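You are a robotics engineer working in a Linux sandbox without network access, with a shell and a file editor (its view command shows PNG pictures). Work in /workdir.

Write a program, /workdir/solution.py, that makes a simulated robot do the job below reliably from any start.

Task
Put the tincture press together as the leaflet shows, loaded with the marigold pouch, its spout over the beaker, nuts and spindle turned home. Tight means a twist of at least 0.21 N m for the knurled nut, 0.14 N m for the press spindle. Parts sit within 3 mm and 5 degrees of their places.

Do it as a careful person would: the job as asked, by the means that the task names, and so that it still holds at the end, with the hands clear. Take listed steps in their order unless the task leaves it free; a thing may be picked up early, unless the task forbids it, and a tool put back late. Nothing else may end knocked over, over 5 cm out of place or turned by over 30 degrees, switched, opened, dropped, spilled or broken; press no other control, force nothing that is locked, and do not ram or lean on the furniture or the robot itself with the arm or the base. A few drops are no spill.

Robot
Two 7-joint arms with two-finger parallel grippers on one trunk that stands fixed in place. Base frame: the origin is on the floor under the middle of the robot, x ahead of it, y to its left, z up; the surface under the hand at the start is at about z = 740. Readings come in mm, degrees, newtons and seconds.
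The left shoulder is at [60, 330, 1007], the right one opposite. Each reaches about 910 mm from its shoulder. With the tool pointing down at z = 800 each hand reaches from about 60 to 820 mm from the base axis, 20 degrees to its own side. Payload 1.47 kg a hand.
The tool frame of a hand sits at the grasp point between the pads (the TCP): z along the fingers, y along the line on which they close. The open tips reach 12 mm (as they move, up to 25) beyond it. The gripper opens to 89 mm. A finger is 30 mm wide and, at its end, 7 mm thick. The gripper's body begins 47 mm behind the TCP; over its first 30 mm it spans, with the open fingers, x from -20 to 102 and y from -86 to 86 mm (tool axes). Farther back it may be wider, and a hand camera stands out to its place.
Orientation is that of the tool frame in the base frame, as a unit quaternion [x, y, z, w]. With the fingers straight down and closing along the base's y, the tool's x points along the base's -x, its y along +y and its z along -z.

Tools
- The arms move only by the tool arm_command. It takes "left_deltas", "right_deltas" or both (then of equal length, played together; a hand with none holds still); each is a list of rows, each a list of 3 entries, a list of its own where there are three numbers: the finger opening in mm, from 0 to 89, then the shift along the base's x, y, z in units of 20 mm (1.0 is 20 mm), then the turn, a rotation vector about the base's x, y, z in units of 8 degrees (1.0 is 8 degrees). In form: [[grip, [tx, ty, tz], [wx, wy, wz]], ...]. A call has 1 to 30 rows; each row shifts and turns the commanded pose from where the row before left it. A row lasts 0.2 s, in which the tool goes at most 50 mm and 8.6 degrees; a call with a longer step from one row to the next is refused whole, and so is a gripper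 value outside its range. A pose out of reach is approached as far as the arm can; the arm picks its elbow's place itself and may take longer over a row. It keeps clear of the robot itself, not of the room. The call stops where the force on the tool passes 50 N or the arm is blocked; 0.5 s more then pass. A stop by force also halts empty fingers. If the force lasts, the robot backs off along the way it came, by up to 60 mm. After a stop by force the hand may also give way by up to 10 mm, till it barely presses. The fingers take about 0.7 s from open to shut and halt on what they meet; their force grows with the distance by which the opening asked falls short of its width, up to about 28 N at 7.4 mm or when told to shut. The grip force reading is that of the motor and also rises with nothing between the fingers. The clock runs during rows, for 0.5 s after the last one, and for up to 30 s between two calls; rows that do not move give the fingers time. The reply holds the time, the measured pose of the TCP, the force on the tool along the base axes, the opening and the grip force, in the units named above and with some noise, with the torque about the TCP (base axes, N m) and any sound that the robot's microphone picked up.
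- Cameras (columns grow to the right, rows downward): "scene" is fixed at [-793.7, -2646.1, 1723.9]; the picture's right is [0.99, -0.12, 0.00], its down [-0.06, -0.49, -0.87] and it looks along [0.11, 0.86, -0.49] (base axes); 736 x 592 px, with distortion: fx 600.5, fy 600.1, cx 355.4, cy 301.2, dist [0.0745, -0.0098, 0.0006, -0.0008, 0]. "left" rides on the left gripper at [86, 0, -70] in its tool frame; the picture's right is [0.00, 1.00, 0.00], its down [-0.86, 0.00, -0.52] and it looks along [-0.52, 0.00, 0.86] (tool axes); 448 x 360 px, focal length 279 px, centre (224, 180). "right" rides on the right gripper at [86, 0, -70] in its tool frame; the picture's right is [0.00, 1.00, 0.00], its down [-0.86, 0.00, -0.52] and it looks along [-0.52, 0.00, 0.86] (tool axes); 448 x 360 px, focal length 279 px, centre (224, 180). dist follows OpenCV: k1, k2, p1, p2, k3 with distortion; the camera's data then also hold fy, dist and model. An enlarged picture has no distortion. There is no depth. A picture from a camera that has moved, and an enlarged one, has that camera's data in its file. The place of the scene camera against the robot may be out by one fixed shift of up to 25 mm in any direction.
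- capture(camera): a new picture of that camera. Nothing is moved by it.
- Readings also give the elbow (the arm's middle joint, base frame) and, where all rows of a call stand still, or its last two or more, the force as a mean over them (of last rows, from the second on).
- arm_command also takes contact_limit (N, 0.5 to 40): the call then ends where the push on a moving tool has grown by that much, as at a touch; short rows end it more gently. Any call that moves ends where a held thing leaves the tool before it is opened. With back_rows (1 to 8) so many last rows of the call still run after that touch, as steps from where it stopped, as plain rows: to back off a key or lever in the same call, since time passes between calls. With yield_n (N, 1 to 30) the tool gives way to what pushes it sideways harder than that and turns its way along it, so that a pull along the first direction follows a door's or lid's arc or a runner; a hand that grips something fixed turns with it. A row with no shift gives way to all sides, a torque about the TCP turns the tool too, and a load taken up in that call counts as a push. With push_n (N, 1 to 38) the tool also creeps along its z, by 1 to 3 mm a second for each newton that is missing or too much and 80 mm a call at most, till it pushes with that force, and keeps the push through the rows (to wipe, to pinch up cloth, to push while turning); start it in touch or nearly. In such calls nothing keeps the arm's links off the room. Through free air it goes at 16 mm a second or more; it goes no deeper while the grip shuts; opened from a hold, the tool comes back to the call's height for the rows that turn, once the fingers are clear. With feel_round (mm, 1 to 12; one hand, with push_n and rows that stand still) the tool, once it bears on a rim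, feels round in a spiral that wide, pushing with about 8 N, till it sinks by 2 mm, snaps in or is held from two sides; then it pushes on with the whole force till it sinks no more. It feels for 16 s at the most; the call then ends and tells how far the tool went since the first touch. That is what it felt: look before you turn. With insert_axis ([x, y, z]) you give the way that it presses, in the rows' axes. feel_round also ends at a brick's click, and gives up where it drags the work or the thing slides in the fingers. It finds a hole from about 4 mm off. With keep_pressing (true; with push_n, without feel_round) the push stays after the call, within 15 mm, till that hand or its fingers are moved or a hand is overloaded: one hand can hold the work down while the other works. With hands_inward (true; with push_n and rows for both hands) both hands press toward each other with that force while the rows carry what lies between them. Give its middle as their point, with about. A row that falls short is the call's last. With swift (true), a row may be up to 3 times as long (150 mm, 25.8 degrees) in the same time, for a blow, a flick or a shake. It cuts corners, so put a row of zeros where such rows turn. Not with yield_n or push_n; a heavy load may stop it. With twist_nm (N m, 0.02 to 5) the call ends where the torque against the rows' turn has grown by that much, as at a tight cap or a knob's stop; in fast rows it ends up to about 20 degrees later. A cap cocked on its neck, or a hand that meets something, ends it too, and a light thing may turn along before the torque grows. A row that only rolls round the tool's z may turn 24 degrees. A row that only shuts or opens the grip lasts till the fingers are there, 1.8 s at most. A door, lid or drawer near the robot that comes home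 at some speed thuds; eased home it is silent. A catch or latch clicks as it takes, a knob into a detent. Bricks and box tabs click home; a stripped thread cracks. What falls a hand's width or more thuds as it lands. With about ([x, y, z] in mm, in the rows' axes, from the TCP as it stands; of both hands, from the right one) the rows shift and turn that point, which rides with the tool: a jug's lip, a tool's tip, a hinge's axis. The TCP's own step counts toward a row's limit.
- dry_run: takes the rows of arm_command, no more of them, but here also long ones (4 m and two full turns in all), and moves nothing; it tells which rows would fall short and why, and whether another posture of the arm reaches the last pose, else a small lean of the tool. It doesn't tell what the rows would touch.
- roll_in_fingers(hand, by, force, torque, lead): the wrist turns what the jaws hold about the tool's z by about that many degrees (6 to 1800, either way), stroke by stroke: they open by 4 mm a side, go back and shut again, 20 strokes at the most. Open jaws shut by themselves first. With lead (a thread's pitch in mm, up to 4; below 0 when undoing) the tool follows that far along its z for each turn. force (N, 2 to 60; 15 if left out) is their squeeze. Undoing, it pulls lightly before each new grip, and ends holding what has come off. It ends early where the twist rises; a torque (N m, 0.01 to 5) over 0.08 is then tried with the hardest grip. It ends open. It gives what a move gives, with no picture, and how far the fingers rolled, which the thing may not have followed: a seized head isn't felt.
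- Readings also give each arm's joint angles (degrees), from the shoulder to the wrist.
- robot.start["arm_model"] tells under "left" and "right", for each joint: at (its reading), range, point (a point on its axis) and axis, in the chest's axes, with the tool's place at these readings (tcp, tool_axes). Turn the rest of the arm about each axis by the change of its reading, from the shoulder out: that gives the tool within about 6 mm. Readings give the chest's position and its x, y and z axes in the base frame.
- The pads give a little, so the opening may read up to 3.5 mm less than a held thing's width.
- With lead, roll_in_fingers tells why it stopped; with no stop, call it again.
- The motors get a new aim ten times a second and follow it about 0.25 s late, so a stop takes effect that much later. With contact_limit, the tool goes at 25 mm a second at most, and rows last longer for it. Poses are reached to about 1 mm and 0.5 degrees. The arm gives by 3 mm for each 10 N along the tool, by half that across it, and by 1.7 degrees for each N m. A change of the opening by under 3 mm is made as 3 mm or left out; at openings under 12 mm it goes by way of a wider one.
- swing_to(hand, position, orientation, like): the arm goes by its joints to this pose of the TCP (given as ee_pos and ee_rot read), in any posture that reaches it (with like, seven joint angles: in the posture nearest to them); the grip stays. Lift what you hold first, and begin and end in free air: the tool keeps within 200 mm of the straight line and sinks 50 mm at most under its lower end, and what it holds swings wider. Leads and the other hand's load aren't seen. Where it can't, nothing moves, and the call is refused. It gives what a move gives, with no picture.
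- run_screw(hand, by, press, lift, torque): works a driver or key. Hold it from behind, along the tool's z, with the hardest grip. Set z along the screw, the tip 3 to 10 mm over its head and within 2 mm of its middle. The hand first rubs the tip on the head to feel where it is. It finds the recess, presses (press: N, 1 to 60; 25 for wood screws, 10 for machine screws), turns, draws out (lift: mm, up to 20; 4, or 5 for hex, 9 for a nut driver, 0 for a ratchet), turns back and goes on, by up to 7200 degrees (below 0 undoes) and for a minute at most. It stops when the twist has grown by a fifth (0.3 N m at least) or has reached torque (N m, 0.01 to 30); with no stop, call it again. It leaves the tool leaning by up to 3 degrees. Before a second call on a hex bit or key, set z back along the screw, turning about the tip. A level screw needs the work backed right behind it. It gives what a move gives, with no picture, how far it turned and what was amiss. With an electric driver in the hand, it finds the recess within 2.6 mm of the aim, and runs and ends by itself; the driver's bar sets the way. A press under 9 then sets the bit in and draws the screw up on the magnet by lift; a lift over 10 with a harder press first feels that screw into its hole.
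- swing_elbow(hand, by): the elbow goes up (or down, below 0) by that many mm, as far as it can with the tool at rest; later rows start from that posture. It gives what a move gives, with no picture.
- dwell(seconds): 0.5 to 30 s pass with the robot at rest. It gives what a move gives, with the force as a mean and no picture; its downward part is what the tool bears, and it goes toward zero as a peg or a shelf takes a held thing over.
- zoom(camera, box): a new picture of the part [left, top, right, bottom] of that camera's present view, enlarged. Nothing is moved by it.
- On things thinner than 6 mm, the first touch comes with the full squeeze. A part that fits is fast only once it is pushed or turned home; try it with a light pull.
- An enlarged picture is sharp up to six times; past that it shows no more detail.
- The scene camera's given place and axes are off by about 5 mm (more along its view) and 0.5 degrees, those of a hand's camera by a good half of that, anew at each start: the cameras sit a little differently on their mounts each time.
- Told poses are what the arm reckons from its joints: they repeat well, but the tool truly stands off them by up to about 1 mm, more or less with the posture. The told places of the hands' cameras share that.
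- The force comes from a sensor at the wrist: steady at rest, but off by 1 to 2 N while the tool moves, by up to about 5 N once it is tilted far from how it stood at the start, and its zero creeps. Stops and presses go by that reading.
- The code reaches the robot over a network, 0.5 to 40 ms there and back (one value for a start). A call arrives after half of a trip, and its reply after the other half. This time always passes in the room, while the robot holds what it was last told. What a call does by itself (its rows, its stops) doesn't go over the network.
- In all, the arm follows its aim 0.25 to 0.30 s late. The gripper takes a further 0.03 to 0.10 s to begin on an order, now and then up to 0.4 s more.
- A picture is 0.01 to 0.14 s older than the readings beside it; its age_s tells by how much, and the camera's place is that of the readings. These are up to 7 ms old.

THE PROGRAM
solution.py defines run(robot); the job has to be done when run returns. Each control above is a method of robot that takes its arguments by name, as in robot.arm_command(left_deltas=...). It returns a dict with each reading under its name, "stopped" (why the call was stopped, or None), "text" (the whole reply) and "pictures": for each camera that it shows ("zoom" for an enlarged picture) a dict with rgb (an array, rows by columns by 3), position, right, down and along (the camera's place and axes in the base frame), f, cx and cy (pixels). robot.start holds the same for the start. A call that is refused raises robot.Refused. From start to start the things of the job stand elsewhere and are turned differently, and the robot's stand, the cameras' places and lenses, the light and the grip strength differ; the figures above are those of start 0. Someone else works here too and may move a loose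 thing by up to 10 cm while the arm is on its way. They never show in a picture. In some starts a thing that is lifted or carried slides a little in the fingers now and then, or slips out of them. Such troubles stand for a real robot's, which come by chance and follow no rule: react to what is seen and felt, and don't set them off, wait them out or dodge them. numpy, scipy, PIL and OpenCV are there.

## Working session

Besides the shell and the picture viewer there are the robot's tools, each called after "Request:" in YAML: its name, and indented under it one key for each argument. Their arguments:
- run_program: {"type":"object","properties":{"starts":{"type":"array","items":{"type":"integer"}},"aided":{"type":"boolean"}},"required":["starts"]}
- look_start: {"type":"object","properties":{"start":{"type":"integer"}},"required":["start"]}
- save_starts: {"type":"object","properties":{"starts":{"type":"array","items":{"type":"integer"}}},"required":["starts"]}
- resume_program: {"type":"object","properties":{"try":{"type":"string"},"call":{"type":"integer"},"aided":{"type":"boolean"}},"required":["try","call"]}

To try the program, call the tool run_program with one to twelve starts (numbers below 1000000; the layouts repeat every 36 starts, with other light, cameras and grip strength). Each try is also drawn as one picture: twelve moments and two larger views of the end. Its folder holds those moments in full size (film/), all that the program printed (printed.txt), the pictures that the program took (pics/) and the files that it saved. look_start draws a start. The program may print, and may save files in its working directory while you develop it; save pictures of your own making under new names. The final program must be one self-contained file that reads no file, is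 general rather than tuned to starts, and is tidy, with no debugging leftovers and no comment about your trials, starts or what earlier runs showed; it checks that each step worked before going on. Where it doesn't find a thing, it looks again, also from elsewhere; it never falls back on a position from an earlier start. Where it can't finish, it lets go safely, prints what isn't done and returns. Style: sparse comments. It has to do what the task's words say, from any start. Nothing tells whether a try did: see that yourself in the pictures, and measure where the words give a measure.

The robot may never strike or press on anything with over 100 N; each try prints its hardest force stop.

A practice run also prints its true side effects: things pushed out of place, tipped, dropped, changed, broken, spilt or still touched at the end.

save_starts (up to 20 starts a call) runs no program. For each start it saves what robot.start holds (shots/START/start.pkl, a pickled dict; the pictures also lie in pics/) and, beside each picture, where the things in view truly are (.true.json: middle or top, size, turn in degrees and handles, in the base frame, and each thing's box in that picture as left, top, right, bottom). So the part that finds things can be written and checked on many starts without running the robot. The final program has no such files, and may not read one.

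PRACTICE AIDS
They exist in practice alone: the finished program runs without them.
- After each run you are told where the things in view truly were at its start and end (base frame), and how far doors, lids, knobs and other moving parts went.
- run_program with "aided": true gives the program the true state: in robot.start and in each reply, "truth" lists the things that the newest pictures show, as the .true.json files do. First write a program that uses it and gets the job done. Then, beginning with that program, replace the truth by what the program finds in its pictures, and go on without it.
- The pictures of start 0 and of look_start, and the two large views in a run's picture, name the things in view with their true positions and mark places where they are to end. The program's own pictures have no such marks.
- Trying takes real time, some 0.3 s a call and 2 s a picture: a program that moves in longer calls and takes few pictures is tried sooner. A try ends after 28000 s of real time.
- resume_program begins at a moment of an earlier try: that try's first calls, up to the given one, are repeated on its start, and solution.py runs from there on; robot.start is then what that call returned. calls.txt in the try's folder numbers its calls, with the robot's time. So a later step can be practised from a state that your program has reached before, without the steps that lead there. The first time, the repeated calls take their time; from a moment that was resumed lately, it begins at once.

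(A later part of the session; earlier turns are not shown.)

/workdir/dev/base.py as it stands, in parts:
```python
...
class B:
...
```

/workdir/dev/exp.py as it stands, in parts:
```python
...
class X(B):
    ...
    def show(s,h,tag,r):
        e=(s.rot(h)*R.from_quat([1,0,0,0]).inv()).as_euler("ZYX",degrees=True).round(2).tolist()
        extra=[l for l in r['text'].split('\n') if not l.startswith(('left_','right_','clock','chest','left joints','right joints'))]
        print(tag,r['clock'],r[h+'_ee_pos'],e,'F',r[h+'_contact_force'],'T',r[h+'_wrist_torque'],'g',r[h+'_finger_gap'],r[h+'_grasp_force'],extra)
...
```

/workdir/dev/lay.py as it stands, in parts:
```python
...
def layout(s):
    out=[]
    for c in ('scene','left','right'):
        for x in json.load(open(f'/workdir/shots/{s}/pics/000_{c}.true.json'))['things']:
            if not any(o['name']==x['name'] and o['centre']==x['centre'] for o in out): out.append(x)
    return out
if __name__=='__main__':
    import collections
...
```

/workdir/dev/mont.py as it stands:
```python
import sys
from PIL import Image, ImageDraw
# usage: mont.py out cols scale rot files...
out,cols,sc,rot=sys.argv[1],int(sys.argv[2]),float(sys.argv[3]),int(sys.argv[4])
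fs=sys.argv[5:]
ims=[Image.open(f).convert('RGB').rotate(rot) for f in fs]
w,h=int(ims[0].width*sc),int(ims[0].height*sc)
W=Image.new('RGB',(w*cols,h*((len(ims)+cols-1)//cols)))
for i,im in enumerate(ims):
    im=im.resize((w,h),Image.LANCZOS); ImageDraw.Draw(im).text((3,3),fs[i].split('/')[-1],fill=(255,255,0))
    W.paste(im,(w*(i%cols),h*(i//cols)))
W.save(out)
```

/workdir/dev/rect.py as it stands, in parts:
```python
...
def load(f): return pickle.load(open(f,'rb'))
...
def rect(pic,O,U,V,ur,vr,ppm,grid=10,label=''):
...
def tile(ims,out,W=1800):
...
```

Request:
run_program:
  starts: [24,28,15,4]
  aided: true

```text
start 24: the program ran to its end; ended at 88 s after 71 calls; force stops 0; side effects: none; picture: runs/013_start24/film.png
truly, at the start (base frame, mm): small beaker middle [567.0, -111.0, 759.0], turned 13.0 degrees; juice pan middle [309.0, 275.0, 750.0], turned 0.0 degrees; drain plate middle [267.0, 101.0, 746.0], turned 7.0 degrees; press basket middle [530.0, 218.0, 771.0], turned -84.0 degrees; marigold pouch middle [489.0, 360.0, 761.0], turned -97.0 degrees; pressing plate middle [265.0, -35.0, 752.0], turned 43.0 degrees; spacer tube middle [488.0, -155.0, 804.0], turned -90.0 degrees; spacer tube middle [488.0, -210.0, 804.0], turned -90.0 degrees; crossbar middle [384.0, -309.0, 752.0], turned -107.0 degrees; handwheel middle [271.0, -283.0, 750.0], turned -164.0 degrees; knurled nut middle [574.0, 17.0, 748.0], turned 160.0 degrees; knurled nut middle [301.0, -199.0, 748.0], turned -79.0 degrees; press spindle middle [488.0, -280.0, 802.0], turned -90.0 degrees; press base middle [426.0, 20.0, 846.0], turned -90.0 degrees; leaflet middle [731.0, 79.0, 873.0], turned -84.0 degrees
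truly, at the end (base frame, mm): small beaker middle [567.0, -111.0, 759.0], turned 13.0 degrees; juice pan middle [309.0, 275.0, 750.0], turned 0.0 degrees; drain plate middle [267.0, 101.0, 746.0], turned 7.0 degrees; press basket middle [530.0, 218.0, 771.0], turned -84.0 degrees; marigold pouch middle [489.0, 360.0, 761.0], turned -97.0 degrees; pressing plate middle [265.0, -35.0, 752.0], turned 43.0 degrees; spacer tube middle [488.0, -155.0, 804.0], turned -90.0 degrees; spacer tube middle [488.0, -210.0, 804.0], turned -90.0 degrees; crossbar middle [384.0, -309.0, 752.0], turned -107.0 degrees; handwheel middle [271.0, -283.0, 750.0], turned -164.0 degrees; knurled nut middle [574.0, 17.0, 748.0], turned 160.0 degrees; knurled nut middle [301.0, -199.0, 748.0], turned -79.0 degrees; press spindle middle [488.0, -280.0, 802.0], turned -90.0 degrees
3] g 50.0 0.1 []
 12.2 [400.2, 330.2, 900.3] [0.02, -20.04, -0.12] F [-0.6, 0.1, 0.1] T [-0.03, -0.08, 0.03] g 14.8 0.1 []
 13.2 [400.2, 330.2, 900.3] [0.02, -20.04, -0.12] F [-0.6, 0.0, 0.0] T [-0.01, -0.08, 0.03] g 14.8 0.0 []
v0 17.1 [386.2, 60.4, 1025.2] [-37.91, -29.9, -0.02] F [0.1, 0.0, 0.2] T [-0.01, -0.01, 0.03] g 88.8 0.0 []
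v1 20.1 [434.6, 18.8, 1044.8] [21.85, -14.74, -0.04] F [-0.3, 0.5, -0.1] T [-0.09, -0.03, 0.0] g 88.8 0.1 []
v2 24.7 [438.5, 23.3, 1044.4] [-97.95, -14.9, 0.14] F [0.0, 0.0, 0.0] T [0.01, -0.01, -0.01] g 88.8 0.1 []
v3 30.0 [448.6, 96.3, 1073.0] [82.13, 0.01, 0.16] F [-0.4, 0.4, -0.2] T [-0.06, -0.05, 0.0] g 88.8 0.1 []
v4 36.1 [366.4, -9.0, 1073.1] [-157.85, 0.09, 0.13] F [-0.2, 0.2, 0.0] T [-0.03, -0.03, 0.0] g 88.8 0.0 []
v5 42.2 [399.9, 144.4, 995.3] [106.96, 20.16, 0.12] F [0.3, 0.2, 0.0] T [-0.04, 0.01, -0.01] g 88.8 0.0 []
6 [307.87325159  26.62569939 995.2628776 ] it found no way there; nothing moved
v7 46.2 [341.8, 94.7, 1000.9] [-37.74, -44.68, -0.27] F [0.2, 0.4, 0.5] T [-0.04, 0.02, 0.0] g 88.8 0.1 []
 51.0 [399.8, -329.8, 900.3] [0.0, -20.04, 0.0] F [0.2, 0.0, 0.3] T [-0.01, 0.05, 0.0] g 88.8 0.0 []
 52.0 [399.8, -329.9, 900.2] [0.0, -20.04, 0.0] F [0.3, -0.2, 0.1] T [0.03, 0.07, 0.01] g 88.8 0.0 []
 53.2 [399.8, -329.9, 900.2] [0.0, -20.04, 0.0] F [0.2, -0.2, 0.2] T [0.03, 0.05, 0.01] g 50.0 0.1 []
 54.1 [399.8, -329.9, 900.2] [0.0, -20.04, 0.0] F [0.2, -0.1, 0.2] T [0.02, 0.06, 0.01] g 50.0 0.0 []
 55.1 [399.8, -329.9, 900.2] [0.0, -20.04, 0.0] F [0.4, 0.1, 0.1] T [-0.01, 0.07, -0.01] g 14.8 0.1 []
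 56.0 [399.8, -329.9, 900.2] [0.0, -20.04, 0.0] F [0.2, -0.1, 0.2] T [0.02, 0.05, 0.01] g 14.8 0.0 []
v0 60.0 [388.4, -23.2, 1025.2] [41.26, -29.93, -0.12] F [0.7, -0.2, 0.0] T [0.02, 0.1, 0.04] g 88.8 0.0 []
v1 63.1 [438.7, 16.9, 1045.0] [101.39, -15.19, -0.04] F [0.3, 0.0, -0.1] T [0.0, 0.05, 0.02] g 88.8 0.1 []
v2 67.6 [434.6, 20.8, 1043.9] [-18.59, -14.86, 0.22] F [0.4, 0.0, 0.1] T [0.01, 0.07, 0.0] g 88.8 0.0 []
v3 72.9 [365.0, 44.8, 1073.1] [161.13, 0.11, -0.02] F [0.4, 0.0, -0.1] T [0.0, 0.06, 0.01] g 88.8 0.0 []
v4 79.0 [453.2, -55.4, 1073.2] [-78.55, -0.07, -0.09] F [0.5, 0.1, 0.0] T [-0.01, 0.07, 0.01] g 88.8 0.0 []
5 [308.49861664   5.63816686 995.2628776 ] it found no way there; nothing moved
v6 81.6 [407.2, -106.6, 995.3] [-103.59, 19.86, 0.1] F [0.1, 0.1, 0.1] T [-0.02, 0.02, 0.01] g 88.8 0.2 []
v7 85.5 [346.7, -60.5, 1000.5] [41.55, -44.96, -0.21] F [0.5, 0.2, -0.1] T [-0.01, 0.07, 0.01] g 88.8 0.2 []

start 28: the program ran to its end; ended at 87 s after 71 calls; force stops 0; side effects: none; picture: runs/013_start28/film.png
truly, at the start (base frame, mm): small beaker middle [574.0, 32.0, 759.0], turned -57.0 degrees; juice pan middle [337.0, 254.0, 750.0], turned 179.0 degrees; drain plate middle [481.0, 218.0, 746.0], turned -76.0 degrees; press basket middle [576.0, 263.0, 771.0], turned 18.0 degrees; marigold pouch middle [468.0, 382.0, 761.0], turned 73.0 degrees; pressing plate middle [283.0, 85.0, 752.0], turned 85.0 degrees; spacer tube middle [488.0, -155.0, 804.0], turned -90.0 degrees; spacer tube middle [488.0, -210.0, 804.0], turned -90.0 degrees; crossbar middle [326.0, -196.0, 752.0], turned 162.0 degrees; handwheel middle [570.0, -267.0, 750.0], turned 87.0 degrees; knurled nut middle [264.0, -280.0, 748.0], turned 157.0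 degrees; knurled nut middle [278.0, -23.0, 748.0], turned 26.0 degrees; press spindle middle [488.0, -280.0, 802.0], turned -90.0 degrees; press base middle [426.0, 20.0, 846.0], turned -90.0 degrees
truly, at the end (base frame, mm): small beaker middle [574.0, 32.0, 759.0], turned -57.0 degrees; juice pan middle [337.0, 254.0, 750.0], turned 179.0 degrees; drain plate middle [481.0, 218.0, 746.0], turned -76.0 degrees; press basket middle [576.0, 263.0, 771.0], turned 18.0 degrees; marigold pouch middle [468.0, 382.0, 761.0], turned 73.0 degrees; pressing plate middle [283.0, 85.0, 752.0], turned 85.0 degrees; spacer tube middle [488.0, -155.0, 804.0], turned -90.0 degrees; spacer tube middle [488.0, -210.0, 804.0], turned -90.0 degrees; crossbar middle [326.0, -196.0, 752.0], turned 162.0 degrees; handwheel middle [570.0, -267.0, 750.0], turned 87.0 degrees; knurled nut middle [264.0, -280.0, 748.0], turned 157.0 degrees; knurled nut middle [278.0, -23.0, 748.0], turned 26.0 degrees; press spindle middle [488.0, -280.0, 802.0], turned -90.0 degrees
[]
 11.9 [400.0, 330.3, 900.3] [0.0, -19.81, 0.0] F [0.1, 0.1, 0.3] T [-0.01, 0.03, 0.0] g 14.8 0.1 []
 12.8 [400.0, 330.3, 900.3] [0.0, -19.81, 0.0] F [0.0, 0.1, 0.1] T [-0.02, 0.0, 0.0] g 14.8 0.0 []
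v0 16.6 [386.0, 60.8, 1025.1] [-37.89, -30.11, 0.16] F [0.0, 0.3, 0.0] T [-0.04, 0.0, -0.02] g 88.9 0.1 []
v1 19.7 [434.5, 18.6, 1044.4] [22.24, -14.94, -0.25] F [-0.1, 0.1, 0.0] T [-0.02, -0.02, 0.0] g 88.9 0.1 []
v2 24.2 [438.6, 23.8, 1044.2] [-97.74, -15.08, -0.2] F [0.3, 0.2, -0.1] T [-0.04, 0.04, -0.01] g 88.9 0.0 []
v3 29.4 [448.3, 96.2, 1073.2] [81.97, -0.17, -0.15] F [0.1, 0.0, 0.0] T [-0.01, 0.01, 0.0] g 88.9 0.0 []
v4 35.5 [366.3, -8.9, 1073.3] [-157.63, 0.16, -0.2] F [0.1, 0.0, 0.1] T [0.01, 0.02, 0.0] g 88.9 0.0 []
v5 41.6 [399.9, 144.3, 995.2] [107.12, 19.84, 0.1] F [0.0, 0.1, 0.0] T [-0.01, 0.0, 0.0] g 88.9 0.0 []
6 [307.87325159  26.62569939 995.2628776 ] it found no way there; nothing moved
v7 45.6 [342.3, 94.8, 1000.8] [-37.87, -44.71, 0.06] F [0.1, 0.7, 0.2] T [-0.05, 0.01, -0.06] g 88.9 0.1 []
 50.4 [400.1, -330.2, 899.9] [0.14, -19.92, -0.14] F [-0.3, -0.1, 0.4] T [0.01, -0.02, 0.0] g 88.9 0.0 []
 51.3 [400.1, -330.2, 899.9] [0.14, -19.92, -0.14] F [-0.3, -0.1, 0.4] T [0.0, -0.02, 0.0] g 88.9 0.1 []
 52.5 [400.1, -330.2, 899.9] [0.14, -19.92, -0.14] F [-0.3, -0.1, 0.4] T [0.0, -0.03, 0.01] g 50.2 0.0 []
 53.4 [400.1, -330.2, 899.9] [0.14, -19.92, -0.14] F [-0.3, 0.0, 0.4] T [0.0, -0.03, 0.0] g 50.2 0.1 []
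 54.6 [400.1, -330.2, 899.9] [0.14, -19.92, -0.14] F [-0.2, -0.1, 0.4] T [0.01, -0.02, 0.01] g 14.8 0.1 []
 55.5 [400.1, -330.2, 899.9] [0.14, -19.92, -0.14] F [-0.3, -0.1, 0.5] T [0.01, -0.02, 0.01] g 14.8 0.1 []
v0 59.4 [388.8, -23.7, 1025.5] [41.32, -30.1, 0.04] F [-0.6, 0.4, 0.3] T [-0.07, -0.07, -0.04] g 88.5 0.1 []
v1 62.5 [438.7, 16.8, 1044.5] [101.22, -15.03, -0.01] F [-0.3, 0.1, 0.0] T [-0.03, -0.04, 0.0] g 88.5 0.1 []
v2 67.0 [435.0, 21.2, 1044.5] [-18.7, -15.02, 0.03] F [-0.2, 0.1, 0.2] T [-0.01, -0.03, 0.0] g 88.5 0.2 []
v3 72.3 [364.9, 44.7, 1073.1] [161.11, -0.21, 0.15] F [-0.1, 0.2, 0.2] T [-0.04, -0.02, 0.01] g 88.5 0.0 []
v4 78.3 [453.2, -55.3, 1073.2] [-78.55, -0.18, 0.15] F [-0.2, 0.0, 0.4] T [-0.02, -0.02, 0.0] g 88.5 0.1 []
5 [308.49861664   5.63816686 995.2628776 ] it found no way there; nothing moved
v6 80.8 [407.3, -106.3, 995.2] [-103.62, 20.0, -0.09] F [0.0, 0.3, -0.1] T [-0.04, 0.0, 0.02] g 88.5 0.1 []
v7 84.7 [346.4, -60.8, 1000.5] [41.31, -45.19, -0.2] F [-1.1, 0.2, 0.4] T [-0.06, -0.08, -0.09] g 88.5 0.1 []

start 15: the program ran to its end; ended at 102 s after 75 calls; force stops 0; side effects: none; picture: runs/013_start15/film.png
truly, at the start (base frame, mm): small beaker middle [333.0, 7.0, 759.0], turned 93.0 degrees; juice pan middle [399.0, 333.0, 750.0], turned 151.0 degrees; drain plate middle [623.0, 117.0, 746.0], turned 105.0 degrees; press basket middle [615.0, 230.0, 771.0], turned 176.0 degrees; marigold pouch middle [598.0, 450.0, 761.0], turned -135.0 degrees; pressing plate middle [312.0, 129.0, 752.0], turned 156.0 degrees; spacer tube middle [538.0, -105.0, 804.0], turned -90.0 degrees; spacer tube middle [538.0, -160.0, 804.0], turned -90.0 degrees; crossbar middle [619.0, -36.0, 752.0], turned -111.0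 degrees; handwheel middle [657.0, -280.0, 750.0], turned 16.0 degrees; knurled nut middle [475.0, -142.0, 748.0], turned -145.0 degrees; knurled nut middle [388.0, -170.0, 748.0], turned 67.0 degrees; press spindle middle [538.0, -230.0, 802.0], turned -90.0 degrees; press base middle [476.0, 70.0, 846.0], turned -90.0 degrees
truly, at the end (base frame, mm): small beaker middle [333.0, 7.0, 759.0], turned 93.0 degrees; juice pan middle [399.0, 333.0, 750.0], turned 151.0 degrees; drain plate middle [623.0, 117.0, 746.0], turned 105.0 degrees; press basket middle [615.0, 230.0, 771.0], turned 176.0 degrees; marigold pouch middle [598.0, 450.0, 761.0], turned -135.0 degrees; pressing plate middle [312.0, 129.0, 752.0], turned 156.0 degrees; spacer tube middle [538.0, -105.0, 804.0], turned -90.0 degrees; spacer tube middle [538.0, -160.0, 804.0], turned -90.0 degrees; crossbar middle [619.0, -36.0, 752.0], turned -111.0 degrees; handwheel middle [657.0, -280.0, 750.0], turned 16.0 degrees; knurled nut middle [475.0, -142.0, 748.0], turned -145.0 degrees; knurled nut middle [388.0, -170.0, 748.0], turned 67.0 degrees; press spindle middle [538.0, -230.0, 802.0], turned -90.0 degrees
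] [-0.1, -19.92, -0.1] F [-0.4, 0.0, 0.7] T [0.0, -0.02, 0.0] g 14.7 0.1 []
 12.8 [399.9, 329.9, 899.7] [-0.1, -19.92, -0.1] F [-0.4, 0.2, 0.7] T [-0.02, -0.02, -0.01] g 14.7 0.1 []
v0 16.5 [431.0, 103.2, 1025.2] [-30.17, -29.94, -0.22] F [0.3, -0.2, 0.1] T [0.04, 0.03, 0.01] g 88.8 0.0 []
v1 19.6 [484.7, 68.4, 1044.5] [29.93, -14.86, -0.05] F [-0.4, -0.6, 0.7] T [0.06, -0.04, 0.01] g 88.8 0.2 []
v2 24.0 [488.1, 73.6, 1044.7] [-90.17, -14.95, 0.02] F [0.1, -0.1, -0.1] T [0.01, 0.0, 0.0] g 88.8 0.0 []
v3 29.3 [488.2, 147.2, 1073.4] [89.92, 0.0, 0.0] F [-0.2, 0.2, -0.2] T [-0.04, -0.03, 0.0] g 88.8 0.1 []
v4 35.4 [421.1, 31.4, 1073.4] [-150.09, 0.17, -0.19] F [-0.2, 0.2, 0.3] T [-0.03, -0.04, 0.0] g 88.8 0.2 []
v5 41.5 [433.2, 188.3, 995.3] [114.88, 19.94, -0.02] F [0.7, 0.3, 0.0] T [-0.04, 0.09, -0.04] g 88.8 0.0 []
v6 47.8 [357.8, 59.1, 995.7] [-175.2, 19.82, 0.14] F [-0.4, 0.0, 0.3] T [0.0, -0.04, 0.0] g 88.8 0.1 []
v7 51.8 [382.4, 131.6, 1000.5] [-30.14, -44.88, -0.23] F [0.2, -0.4, 0.1] T [0.06, 0.02, 0.03] g 88.8 0.0 []
 56.6 [400.0, -330.0, 900.6] [0.0, -19.81, 0.0] F [0.0, 0.1, 0.4] T [0.01, 0.01, 0.0] g 88.8 0.0 []
 57.5 [400.0, -330.0, 900.6] [0.0, -19.81, 0.0] F [0.1, 0.2, 0.5] T [-0.01, 0.02, -0.02] g 88.8 0.2 []
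 58.7 [399.9, -330.0, 899.6] [0.0, -19.81, 0.0] F [0.0, 0.3, 0.4] T [-0.03, 0.0, -0.02] g 50.0 0.0 []
 59.6 [399.9, -330.0, 899.7] [0.0, -19.81, 0.0] F [0.1, 0.2, 0.3] T [-0.02, 0.01, -0.02] g 50.0 0.0 []
 60.8 [399.9, -330.0, 899.7] [0.0, -19.81, 0.0] F [0.1, 0.2, 0.3] T [-0.02, 0.0, -0.01] g 14.7 0.1 []
 61.8 [399.9, -330.0, 899.7] [0.0, -19.81, 0.0] F [0.2, 0.2, 0.4] T [-0.02, 0.03, -0.02] g 14.7 0.1 []
v0 67.2 [438.5, 26.0, 1025.1] [41.76, -30.03, -0.03] F [0.4, 0.1, 0.3] T [0.0, 0.05, 0.01] g 88.8 0.1 []
v1 70.3 [488.7, 66.8, 1045.0] [101.54, -14.79, 0.06] F [0.6, 0.1, 0.1] T [0.0, 0.08, 0.02] g 88.8 0.1 []
v2 74.7 [484.8, 71.1, 1044.8] [-18.09, -15.26, -0.13] F [0.0, 0.0, 0.1] T [-0.01, -0.01, -0.01] g 88.8 0.0 []
v3 80.0 [414.9, 94.6, 1073.0] [161.81, 0.02, 0.11] F [0.3, 0.2, -0.3] T [-0.03, 0.05, 0.0] g 88.8 0.0 []
v4 86.1 [503.7, -4.9, 1072.9] [-77.91, 0.23, 0.11] F [0.2, 0.4, 0.0] T [-0.05, 0.04, 0.0] g 88.8 0.0 []
v5 91.2 [358.7, 54.7, 995.4] [-173.36, 19.85, -0.0] F [0.0, 0.2, 0.3] T [-0.02, 0.0, -0.01] g 88.8 0.1 []
v6 95.5 [458.4, -56.6, 995.7] [-103.23, 20.2, 0.28] F [0.5, 0.6, 0.2] T [-0.07, 0.06, 0.02] g 88.8 0.2 []
v7 99.4 [397.1, -10.9, 1000.5] [41.98, -45.09, -0.32] F [0.2, 0.1, 0.1] T [0.04, 0.02, 0.0] g 88.8 0.2 []

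start 4: the program ran to its end; ended at 104 s after 75 calls; force stops 0; side effects: none; picture: runs/013_start4/film.png
truly, at the start (base frame, mm): small beaker middle [607.0, 14.0, 759.0], turned 12.0 degrees; juice pan middle [372.0, 417.0, 750.0], turned -114.0 degrees; drain plate middle [649.0, 544.0, 746.0], turned -3.0 degrees; press basket middle [381.0, 225.0, 771.0], turned 169.0 degrees; marigold pouch middle [537.0, 264.0, 761.0], turned 75.0 degrees; pressing plate middle [326.0, -75.0, 752.0], turned -142.0 degrees; spacer tube middle [538.0, -105.0, 804.0], turned -90.0 degrees; spacer tube middle [538.0, -160.0, 804.0], turned -90.0 degrees; crossbar middle [374.0, -218.0, 752.0], turned 105.0 degrees; handwheel middle [640.0, -113.0, 750.0], turned 101.0 degrees; knurled nut middle [305.0, 92.0, 748.0], turned -68.0 degrees; knurled nut middle [558.0, -62.0, 748.0], turned -94.0 degrees; press spindle middle [538.0, -230.0, 802.0], turned -90.0 degrees; press base middle [476.0, 70.0, 846.0], turned -90.0 degrees
truly, at the end (base frame, mm): small beaker middle [607.0, 14.0, 759.0], turned 12.0 degrees; juice pan middle [372.0, 417.0, 750.0], turned -114.0 degrees; drain plate middle [649.0, 544.0, 746.0], turned -3.0 degrees; press basket middle [381.0, 225.0, 771.0], turned 169.0 degrees; marigold pouch middle [537.0, 264.0, 761.0], turned 75.0 degrees; pressing plate middle [326.0, -75.0, 752.0], turned -142.0 degrees; spacer tube middle [538.0, -105.0, 804.0], turned -90.0 degrees; spacer tube middle [538.0, -160.0, 804.0], turned -90.0 degrees; crossbar middle [374.0, -218.0, 752.0], turned 105.0 degrees; handwheel middle [640.0, -113.0, 750.0], turned 101.0 degrees; knurled nut middle [305.0, 92.0, 748.0], turned -68.0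 degrees; knurled nut middle [558.0, -62.0, 748.0], turned -94.0 degrees; press spindle middle [538.0, -230.0, 802.0], turned -90.0 degrees
T [0.07, -0.05, 0.02] g 14.8 0.1 []
 12.9 [399.7, 330.3, 899.6] [-0.14, -20.15, 0.14] F [-0.4, -0.6, 0.2] T [0.08, -0.05, 0.02] g 14.8 0.0 []
v0 16.7 [430.9, 102.6, 1025.2] [-30.0, -30.0, -0.0] F [-0.5, -0.6, -0.1] T [0.07, -0.07, 0.05] g 88.9 0.1 []
v1 19.8 [485.0, 68.1, 1044.8] [29.83, -14.83, -0.14] F [-0.6, -0.4, -0.2] T [0.05, -0.1, 0.0] g 88.9 0.1 []
v2 24.4 [488.3, 73.7, 1044.7] [-90.0, -14.95, 0.0] F [0.1, -0.4, -0.2] T [0.03, 0.02, -0.01] g 88.9 0.1 []
v3 29.8 [488.2, 147.3, 1073.2] [89.84, 0.16, -0.16] F [-0.1, -0.3, 0.1] T [0.05, -0.01, -0.01] g 88.9 0.0 []
v4 35.9 [421.3, 31.6, 1073.1] [-149.87, 0.36, -0.02] F [-0.1, -0.2, -0.1] T [0.03, -0.01, -0.01] g 88.9 0.0 []
v5 42.1 [433.2, 188.3, 995.1] [114.86, 20.03, -0.09] F [0.0, -0.8, 0.1] T [0.11, 0.0, 0.01] g 88.9 0.0 []
v6 48.4 [358.4, 58.9, 995.4] [-175.2, 20.05, 0.15] F [-0.4, -0.4, 0.3] T [0.05, -0.04, 0.01] g 88.9 0.1 []
v7 52.5 [382.3, 131.5, 1000.8] [-30.23, -45.12, 0.26] F [-0.6, -0.8, 0.1] T [0.07, -0.04, 0.09] g 88.9 0.1 []
 57.5 [400.0, -329.6, 900.0] [-0.1, -20.04, -0.1] F [-0.3, -0.2, -0.1] T [0.01, -0.05, 0.01] g 88.9 0.1 []
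 58.4 [400.0, -329.6, 900.0] [-0.08, -19.92, -0.22] F [0.0, -0.1, -0.1] T [0.0, 0.0, 0.01] g 88.9 0.1 []
 59.7 [400.0, -329.6, 900.0] [-0.08, -19.92, -0.22] F [0.0, 0.0, 0.0] T [-0.01, -0.01, 0.0] g 50.2 0.1 []
 60.7 [400.0, -329.6, 900.0] [-0.08, -19.92, -0.22] F [0.0, -0.1, -0.2] T [-0.01, -0.02, 0.0] g 50.2 0.0 []
 61.9 [400.0, -329.6, 900.0] [-0.08, -19.92, -0.22] F [-0.1, -0.1, 0.0] T [0.0, -0.03, 0.0] g 14.8 0.0 []
 62.9 [400.0, -329.6, 900.0] [-0.08, -19.92, -0.22] F [0.0, 0.0, -0.1] T [-0.01, -0.01, 0.0] g 14.8 0.0 []
v0 68.4 [438.5, 26.6, 1025.1] [41.8, -30.09, -0.2] F [0.2, 0.0, 0.3] T [-0.04, 0.02, 0.01] g 88.9 0.0 []
v1 71.6 [489.2, 66.5, 1044.4] [101.86, -14.88, 0.09] F [0.0, -0.1, -0.4] T [0.01, 0.01, 0.0] g 88.9 0.1 []
v2 76.1 [485.2, 71.2, 1044.4] [-18.35, -15.0, 0.1] F [-0.2, 0.2, 0.0] T [-0.04, -0.02, -0.02] g 88.9 0.1 []
v3 81.4 [414.4, 94.4, 1073.1] [161.7, 0.23, -0.04] F [-0.1, -0.1, -0.4] T [0.02, 0.0, 0.0] g 88.9 0.0 []
v4 87.6 [504.0, -5.6, 1073.6] [-78.39, 0.16, 0.02] F [0.0, 0.0, -0.7] T [0.0, 0.01, 0.0] g 88.9 0.0 []
v5 92.8 [359.1, 54.5, 995.0] [-173.5, 19.86, -0.14] F [0.2, 0.2, -0.3] T [-0.03, 0.0, -0.02] g 88.9 0.1 []
v6 97.2 [458.0, -56.6, 995.0] [-103.01, 20.09, 0.09] F [0.0, -0.2, -0.2] T [0.03, -0.02, 0.0] g 88.9 0.1 []
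v7 101.2 [397.1, -11.4, 1000.3] [41.9, -45.11, -0.01] F [0.4, -0.4, 0.4] T [-0.02, 0.05, 0.05] g 88.9 0.1 []
```

```bash
cd /workdir
python3 - <<'EOF'
import sys; sys.path.insert(0,'dev')
from rect import *
ims=[]
for s,h in ((24,'left'),(15,'right')):
    for n in ('f89a','f89b','f50','f15'):
        im=load(f'runs/013_start{s}/{h}_{n}.pkl')['rgb']
        ims.append((255*(im/255.)**0.55).astype(np.uint8))
for k in (0,1,3,5): ims.append(load(f'runs/013_start15/right_v{k}.pkl')['rgb'])
tile(ims,'/tmp/m.png',1812)
EOF
```

```text
(no output)
```

View /tmp/m.png

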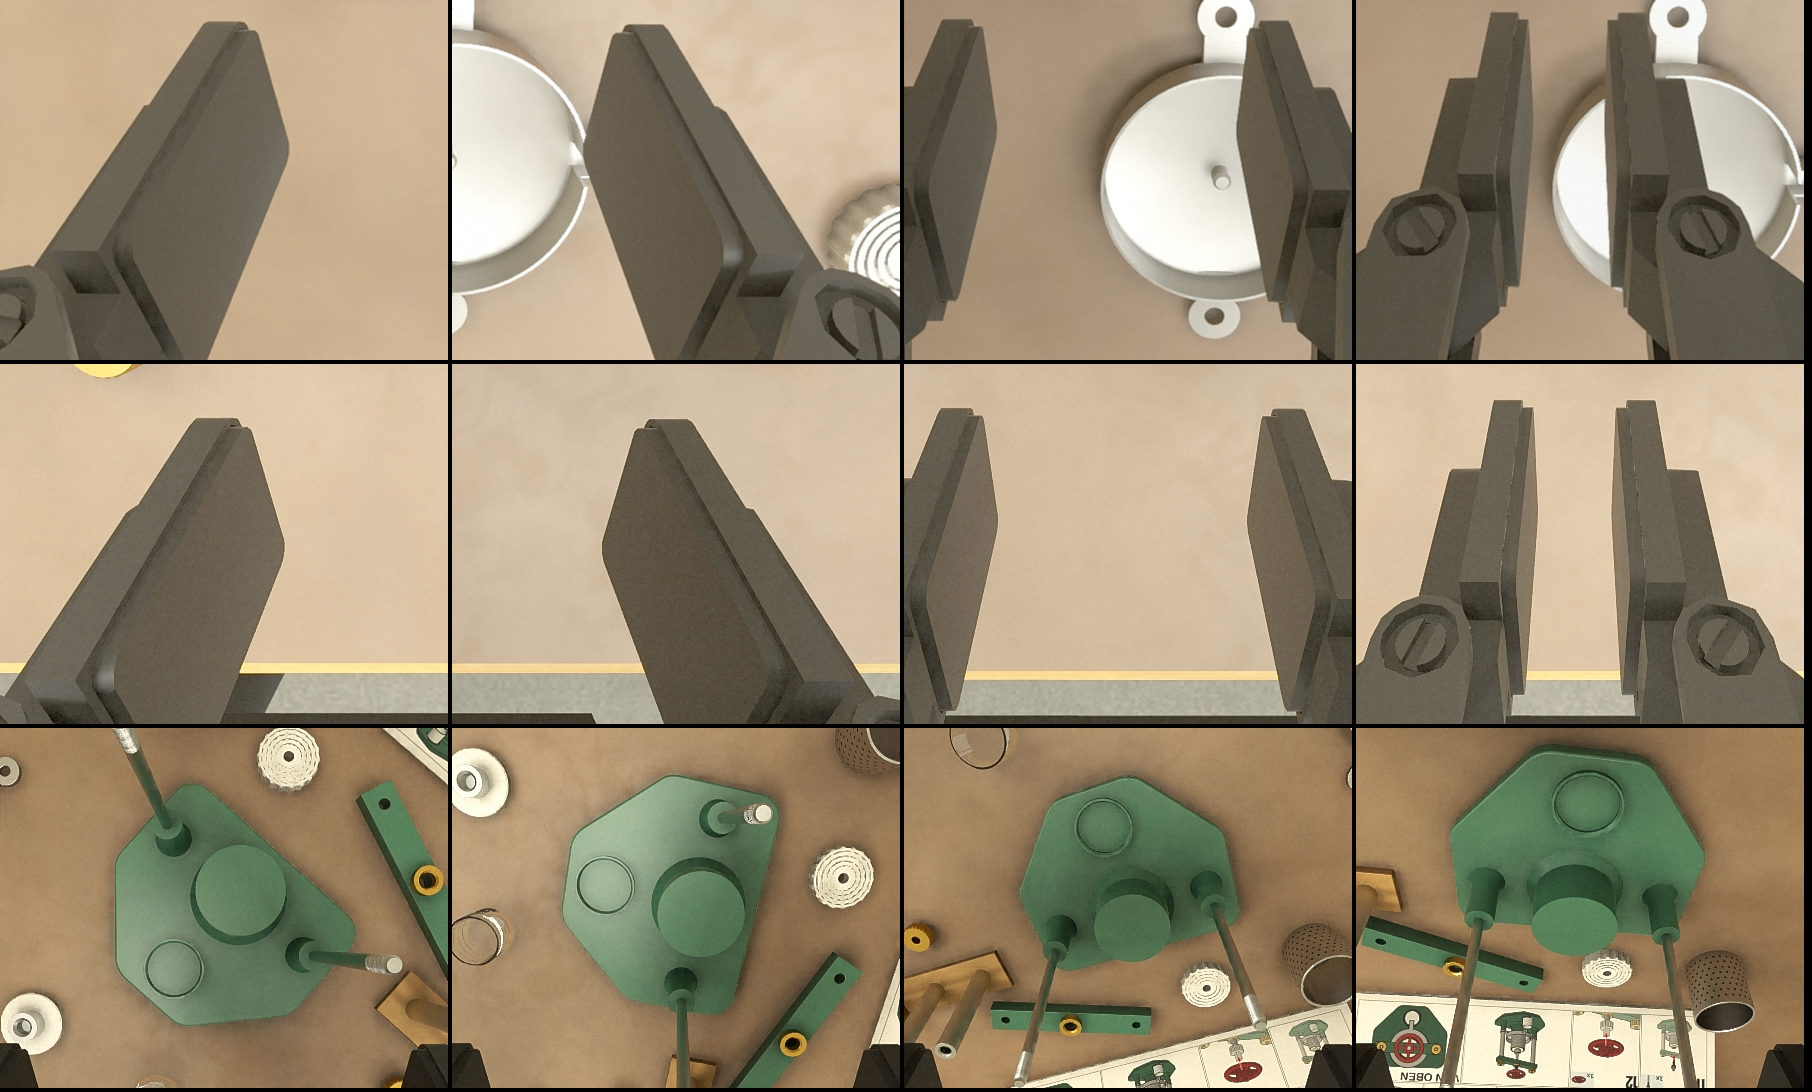

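```bash
mkdir -p /workdir/src && cd /workdir && cat > src/a_head.py <<'EOF'
"""Assembles the tincture press.  Lengths are in mm, angles in degrees, poses are 4 x 4 matrices."""
import heapq
import itertools

import cv2
import numpy as np
from scipy.spatial.transform import Rotation

TABLE = 740.0
HANDS = ("left", "right")
UP = np.array([0.0, 0.0, 1.0])


class Trouble(Exception):
    """A step did not work."""


# ---------------------------------------------------------------- poses

def pose(position=(0, 0, 0), turn=(0, 0, 0)):
    T = np.eye(4)
    T[:3, :3] = Rotation.from_rotvec(np.asarray(turn, float), degrees=True).as_matrix()
    T[:3, 3] = position
    return T


def upright(x, y, z, yaw=0.0):
    return pose((x, y, z), (0, 0, yaw))


def inverse(T):
    return np.linalg.inv(T)


def apply(T, points):
    return np.asarray(points, float) @ T[:3, :3].T + T[:3, 3]


def nudged(T, step):
    """T shifted by step[:3] and turned about its own origin by step[3:], in the outer axes."""
    out = pose(T[:3, 3] + step[:3], step[3:])
    out[:3, :3] = out[:3, :3] @ T[:3, :3]
    return out


def turn_between(A, B):
    return Rotation.from_matrix(B[:3, :3] @ A[:3, :3].T).as_rotvec(degrees=True)


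def yaw_of(T):
    return float(np.degrees(np.arctan2(T[1, 0], T[0, 0])))


def lean_of(T):
    return float(np.degrees(np.arccos(np.clip(T[2, 2], -1, 1))))


def wrap(angle, period=360.0):
    return (angle + period / 2) % period - period / 2


def heading(angle):
    return np.array([np.cos(np.radians(angle)), np.sin(np.radians(angle)), 0.0])


def unit(v):
    return v / np.maximum(np.linalg.norm(v, axis=-1, keepdims=True), 1e-9)

EOF
cat > src/b_shape.py <<'EOF'

# ---------------------------------------------------------------- shapes

class Shape:
    """A part in its own frame (origin at the middle of its foot): solids, and the edges that a picture shows."""

    def __init__(self):
        self.drums, self.boxes, self.walls, self.curves = [], [], [], []

    def drum(self, radius, z0, z1, bore=0.0, at=(0, 0)):
        self.drums.append((*at, bore, radius, z0, z1))
        return self

    def box(self, x0, x1, y0, y1, z0, z1):
        self.boxes.append(np.array([[x0, y0, z0], [x1, y1, z1]], float))
        return self

    def ring(self, radius, z, at=(0, 0), arc=(0, 360)):
        count = int(np.clip(radius * 3, 24, 72) * (arc[1] - arc[0]) / 360)
        a = np.radians(arc[0] + (np.arange(count) + 0.5) / count * (arc[1] - arc[0]))
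        out = np.stack([np.cos(a), np.sin(a), 0 * a], 1)
        self.curves.append((radius * out + [*at, z], np.cross(UP, out)))
        return self

    def line(self, *corners, spacing=3.0):
        for a, b in itertools.pairwise(np.array(corners, float)):
            count = max(3, int(np.linalg.norm(b - a) / spacing))
            share = (np.arange(count)[:, None] + 0.5) / count
            self.curves.append((a + share * (b - a), np.tile(unit(b - a), (count, 1))))
        return self

    def wall(self, radius, z0, z1, at=(0, 0)):
        self.walls.append((*at, radius, z0, z1))
        return self

    def edges(self, eye):
        """Points and tangents of the edges, with the outlines of round walls as seen from eye."""
        curves = list(self.curves)
        for x, y, radius, z0, z1 in self.walls:
            away = np.hypot(eye[0] - x, eye[1] - y)
            if away < radius * 1.6:
                continue
            zs = np.linspace(z0, z1, int(np.clip((z1 - z0) / 1.5, 5, 30)))
            for side in (-1, 1):
                a = np.arctan2(eye[1] - y, eye[0] - x) + side * np.arccos(radius / away)
                foot = np.array([x + radius * np.cos(a), y + radius * np.sin(a), 0])
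                curves.append((foot + zs[:, None] * UP, np.tile(UP, (len(zs), 1))))
        return np.vstack([c[0] for c in curves]), np.vstack([c[1] for c in curves])

    def hides(self, points, eye, grow=-0.3):
        """Which of the points its solids hide from eye."""
        hidden = np.zeros(len(points), bool)
        ray = eye - points
        ray = np.where(np.abs(ray) < 1e-9, 1e-9, ray)
        for low, high in self.boxes:
            a, b = (low - grow - points) / ray, (high + grow - points) / ray
            enter, leave = np.minimum(a, b).max(1), np.maximum(a, b).min(1)
            hidden |= (enter < leave) & (leave > 0) & (enter < 1)
        for x, y, bore, radius, z0, z1 in self.drums:
            a, b = (z0 - grow - points[:, 2]) / ray[:, 2], (z1 + grow - points[:, 2]) / ray[:, 2]
            enter, leave = np.maximum(np.minimum(a, b), 0), np.minimum(np.maximum(a, b), 1)
            start, way = points[:, :2] - (x, y), ray[:, :2]
            nearest = np.clip(-(start * way).sum(1) / (way * way).sum(1), enter, np.maximum(enter, leave))
            near, r0, r1 = (np.linalg.norm(start + t[:, None] * way, axis=1) for t in (nearest, enter, leave))
            hidden |= (enter < leave) & (near < radius + grow) & (np.maximum(r0, r1) > bore - grow)
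        return hidden

EOF
cat > src/c_see.py <<'EOF'

# ---------------------------------------------------------------- pictures

class Picture:
    def __init__(self, data, tool, gap, mount=None):
        self.rgb, self.f = data["rgb"], data["f"]
        self.centre = np.array([data["cx"], data["cy"]]) - 0.5
        self.told = np.eye(4)
        self.told[:3] = np.stack([data[k] for k in ("right", "down", "along", "position")], 1)
        self.tool, self.gap = tool, gap
        self.camera = self.told if mount is None else self.told @ mount
        self.tone = cv2.GaussianBlur(np.sqrt(self.rgb.astype(np.float32) + 4), (0, 0), 0.8)
        self.tensors = {}

    @property
    def eye(self):
        return self.camera[:3, 3]

    def project(self, points):
        local = (points - self.eye) @ self.camera[:3, :3]
        return self.centre + self.f * local[..., :2] / np.maximum(local[..., 2:], 1.0)

    def lift(self, pixels, z):
        """The points at height z that these pixels show."""
        flat = (np.asarray(pixels, float) - self.centre) / self.f
        rays = np.concatenate([flat, np.ones_like(flat[..., :1])], -1) @ self.camera[:3, :3].T
        return self.eye + rays * ((z - self.eye[2]) / np.minimum(rays[..., 2:], -0.05))

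    def scale(self, point):
        """Pixels to the mm at this point."""
        return self.f / max((point - self.eye) @ self.camera[:3, 2], 20.0)

    def inside(self, pixels, border=3):
        return ((pixels > border) & (pixels < np.array(self.rgb.shape[1::-1]) - 1 - border)).all(-1)

    @staticmethod
    def sample(image, pixels):
        flat = pixels.reshape(-1, 2).astype(np.float32)
        grid = np.resize(flat, (-(-len(flat) // 1000), 1000, 2))
        values = cv2.remap(image, grid, None, cv2.INTER_LINEAR, borderMode=cv2.BORDER_REPLICATE)
        return values.reshape(grid.shape[0] * 1000, -1)[:len(flat)].reshape(*pixels.shape[:-1], -1)

    def normals(self, points, tangents):
        along = unit(self.project(points + 0.2 * tangents) - self.project(points))
        return np.stack([-along[..., 1], along[..., 0]], -1)

    def find_edges(self, pixels, normals, reach):
        """The strongest edge within reach pixels along each normal: its offset and its strength."""
        step = max(0.5, reach / 16)
        offsets = np.arange(-reach - 2 * step, reach + 2.01 * step, step)
        along = np.stack([normals[:, 1], -normals[:, 0]], 1)
        probes = pixels[:, None] + offsets[:, None] * normals[:, None]
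        profile = sum(self.sample(self.tone, probes + k * along[:, None]) for k in (-1.5, 0, 1.5)) / 3
        slope = np.linalg.norm(profile[:, 2:] - profile[:, :-2], axis=2) / (2 * step)
        before, here, after = slope[:, :-2], slope[:, 1:-1], slope[:, 2:]
        peak = (here >= before) & (here > after)
        offsets = offsets[2:-2]
        best = np.argmax(peak * np.sqrt(here) * np.exp(-0.5 * (offsets / (0.7 * reach)) ** 2), 1)
        a, b, c = (v[np.arange(len(best)), best] for v in (before, here, after))
        shift = np.clip(0.5 * (a - c) / np.minimum(a - 2 * b + c, -1e-6), -0.5, 0.5)
        return offsets[best] + shift * step, np.where(peak.any(1), b, 0.0)


def adjust(model, spread, reaches):
    """Finds the small change that lays a model's edges on those of the pictures.

    model(change) gives a list of (picture, place, tangents), where place(change) gives the edge points; spread is
    how large each entry of the change is expected to be; reaches are the search widths in mm, one for each round.
    Returns the change and the share of the edge points that agree with it.
    """
    spread = np.array(spread, float)
    change = np.zeros(len(spread))
    free = np.flatnonzero(spread)
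    agree = 0.0
    for reach in reaches:
        misses, slopes, weights, sizes = [], [], [], []
        for picture, place, tangents in model(change):
            points = place(change)
            if len(points) < 4:
                continue
            pixels, normals = picture.project(points), picture.normals(points, tangents)
            scale = picture.scale(points.mean(0))
            width = max(reach * scale, 2.0)
            offset, strength = picture.find_edges(pixels, normals, width)
            moved = [picture.project(place(change + 0.02 * np.eye(len(change))[k])) - pixels for k in free]
            slopes.append(np.stack([(m * normals).sum(1) for m in moved], 1) / 0.02 / scale)
            misses.append(offset / scale)
            weights.append(strength ** 2 / (strength ** 2 + 0.12 ** 2))
            sizes.append(np.full(len(points), width / scale))
        if not misses:
            return change, 0.0
        miss, slope, weight, size = (np.concatenate(v) for v in (misses, slopes, weights, sizes))
        step = np.zeros(len(free))
        for narrowing in (0.8, 0.5, 0.35, 0.25):
            w = weight / (1 + ((miss - slope @ step) / (narrowing * size)) ** 2) ** 2 / (0.6 * size) ** 2
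            normal = slope.T @ (slope * w[:, None]) + np.diag(spread[free] ** -2.0)
            step = np.linalg.solve(normal, slope.T @ (w * miss) - change[free] / spread[free] ** 2)
        change[free] += step
        agree = float(np.mean((np.abs(miss - slope @ step) < 0.55 * size) & (weight > 0.3)))
    return change, agree

EOF
cat > dev/lib.py <<'EOF'
import glob,pickle,sys
sys.path.insert(0,'/workdir/dev')
for _f in sorted(glob.glob('/workdir/src/*.py')): exec(compile(open(_f).read(),_f,'exec'))
from rect import tile
np.set_printoptions(suppress=True,precision=2,linewidth=170)
def loadpic(f,mount=None):
    d=pickle.load(open(f,'rb')); T=np.eye(4); T[:3,:3]=Rotation.from_quat(d['ee_rot']).as_matrix(); T[:3,3]=d['ee_pos']
    return Picture(d,T,d['gap'],mount)
def overlay(pic,pts,col=(0,255,255),up=2,im=None,gamma=0.7):
    if im is None: im=cv2.resize((255*(pic.rgb/255.)**gamma).astype(np.uint8),None,fx=up,fy=up,interpolation=cv2.INTER_CUBIC)
    for u,v in pic.project(pts): cv2.circle(im,(int(((u+.5)*up-.5)*8),int(((v+.5)*up-.5)*8)),8,col,-1,cv2.LINE_AA,3)
    return im
EOF
cat > dev/ba.py <<'EOF'
from lib import *
def base(g):
    zp,rp,zb,rb,xr,ri,ro,zr,zt,rt,rr=np.array([57,32,57.5,11,-80,22,24.8,15,211,3,4])+g
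    s=Shape().drum(rp,0,zp).ring(rp,zp).wall(rp,22,zp-2).ring(ri,zr,(xr,0)).ring(ro,zr,(xr,0))
    for y in(-72,72):
        s.drum(rb,0,zb,at=(0,y)).drum(rr,0,zt-1,at=(0,y)).ring(rb,zb,(0,y)).ring(rt,zt,(0,y)).wall(rr,70,205,(0,y)).wall(rb,22,55,(0,y))
    return s
AX={24:(458,20),28:(458,20),15:(508,70),4:(508,70)}
def solve(s,h,g0,geo):
    pics=[loadpic(f) for f in sorted(glob.glob(f'/workdir/runs/013_start{s}/{h}_v*.pkl'))]
    n=len(pics)
    def model(c):
        out=[]
        for i,p in enumerate(pics):
            def T(c,p=p,i=i): return p.told@inverse(pose(c[:3],c[3:6]))@inverse(p.told)@nudged(upright(*AX[s],740),np.r_[c[6:9]+c[21+3*i:24+3*i],0,0,c[9]])
            eye=apply(inverse(T(c)),p.eye); sh=base(g0+c[10:21]); P,t=sh.edges(eye)
            ok=~sh.hides(P,eye)&p.inside(p.project(apply(T(c),P)),6)
            out.append((p,lambda c,T=T,eye=eye,ok=ok:apply(T(c),base(g0+c[10:21]).edges(eye)[0][ok]) if geo else apply(T(c),P0[ok]),t[ok]@T(c)[:3,:3].T) if geo else (p,lambda c,T=T,Q=P[ok]:apply(T(c),Q),t[ok]@T(c)[:3,:3].T))
        return out
    c,ag=adjust(model,[3]*3+[.5]*3+[2,2,2,.3]+[2*geo]*11+[.15]*(3*n),[7,5,4,3,2,1.5,1.2,1])
    return c,ag,pics,model
if __name__=='__main__':
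    import types
    # keep the sample counts constant while geometry varies
    _ring=Shape.ring
    def ring(self,radius,z,at=(0,0),arc=(0,360)):
        a=np.radians(np.arange(48)*7.5); out=np.stack([np.cos(a),np.sin(a),0*a],1); self.curves.append((radius*out+[*at,z],np.cross(UP,out))); return self
    Shape.ring=ring
    _wall=Shape.wall
    Shape.wall=lambda self,r,z0,z1,at=(0,0):_wall(self,r,z0,round(z1/10)*10-5 if z1<60 else z1,at)
    G=[];M={}
    for s in AX:
        for h in HANDS:
            try: c,ag,pics,model=solve(s,h,np.zeros(11),1)
            except Exception as e: print(e); continue
            print(s,h,round(ag,2),c[:6],c[6:10],'rms',c[21:].std().round(2)); G.append(c[10:21]); M[s,h]=c[:6]
    G=np.array(G)+[57,32,57.5,11,-80,22,24.8,15,211,3,4]
    print(np.median(G,0),G.std(0))
    pickle.dump(M,open('/workdir/dev/mounts.pkl','wb'))
    tile([overlay(p,pl(c)) for p,pl,t in model(c)[:4]],'/tmp/m.png',1800)
EOF
cd dev && time python3 ba.py
```

```text
24 left 0.92 [ 2.37  2.61 -2.16  0.06  0.01 -0.17] [-0.25  0.68  1.5  -0.02] rms 0.1
24 right 0.85 [-1.48 -0.72  1.95 -0.12 -0.65 -0.01] [-0.09  0.92 -0.76 -0.17] rms 0.08
28 left 0.49 [-6.45  1.34 -3.3   0.1   1.75  0.34] [-0.42  0.36  1.5  -0.25] rms 0.03
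28 right 0.93 [ 0.31 -1.41  4.81  0.33 -0.02  0.25] [-0.63 -1.6  -1.68 -0.  ] rms 0.12
15 left 0.9 [  1.87   1.11 -10.12   0.18  -0.22   0.02] [ 0.44 -0.37  1.08 -0.06] rms 0.05
15 right 0.94 [ 0.49 -1.41  4.06  0.22  0.16 -0.07] [ 1.03 -0.23  0.27 -0.03] rms 0.07
4 left 0.93 [-0.13  0.52 -5.15 -0.15 -0.29 -0.04] [0.54 0.74 1.5  0.18] rms 0.08
4 right 0.93 [-0.09 -1.05  5.27 -0.44  0.03  0.09] [-0.03 -0.36  0.3  -0.1 ] rms 0.07
[ 57.71  33.03  57.65  10.9  -80.19  23.36  23.37  14.81 211.13   2.98   3.84] [0.43 1.13 0.44 0.28 0.2  0.15 0.15 0.77 1.35 0.24 0.73]
real	0m12.393s
user	0m19.049s
sys	0m0.128s
```

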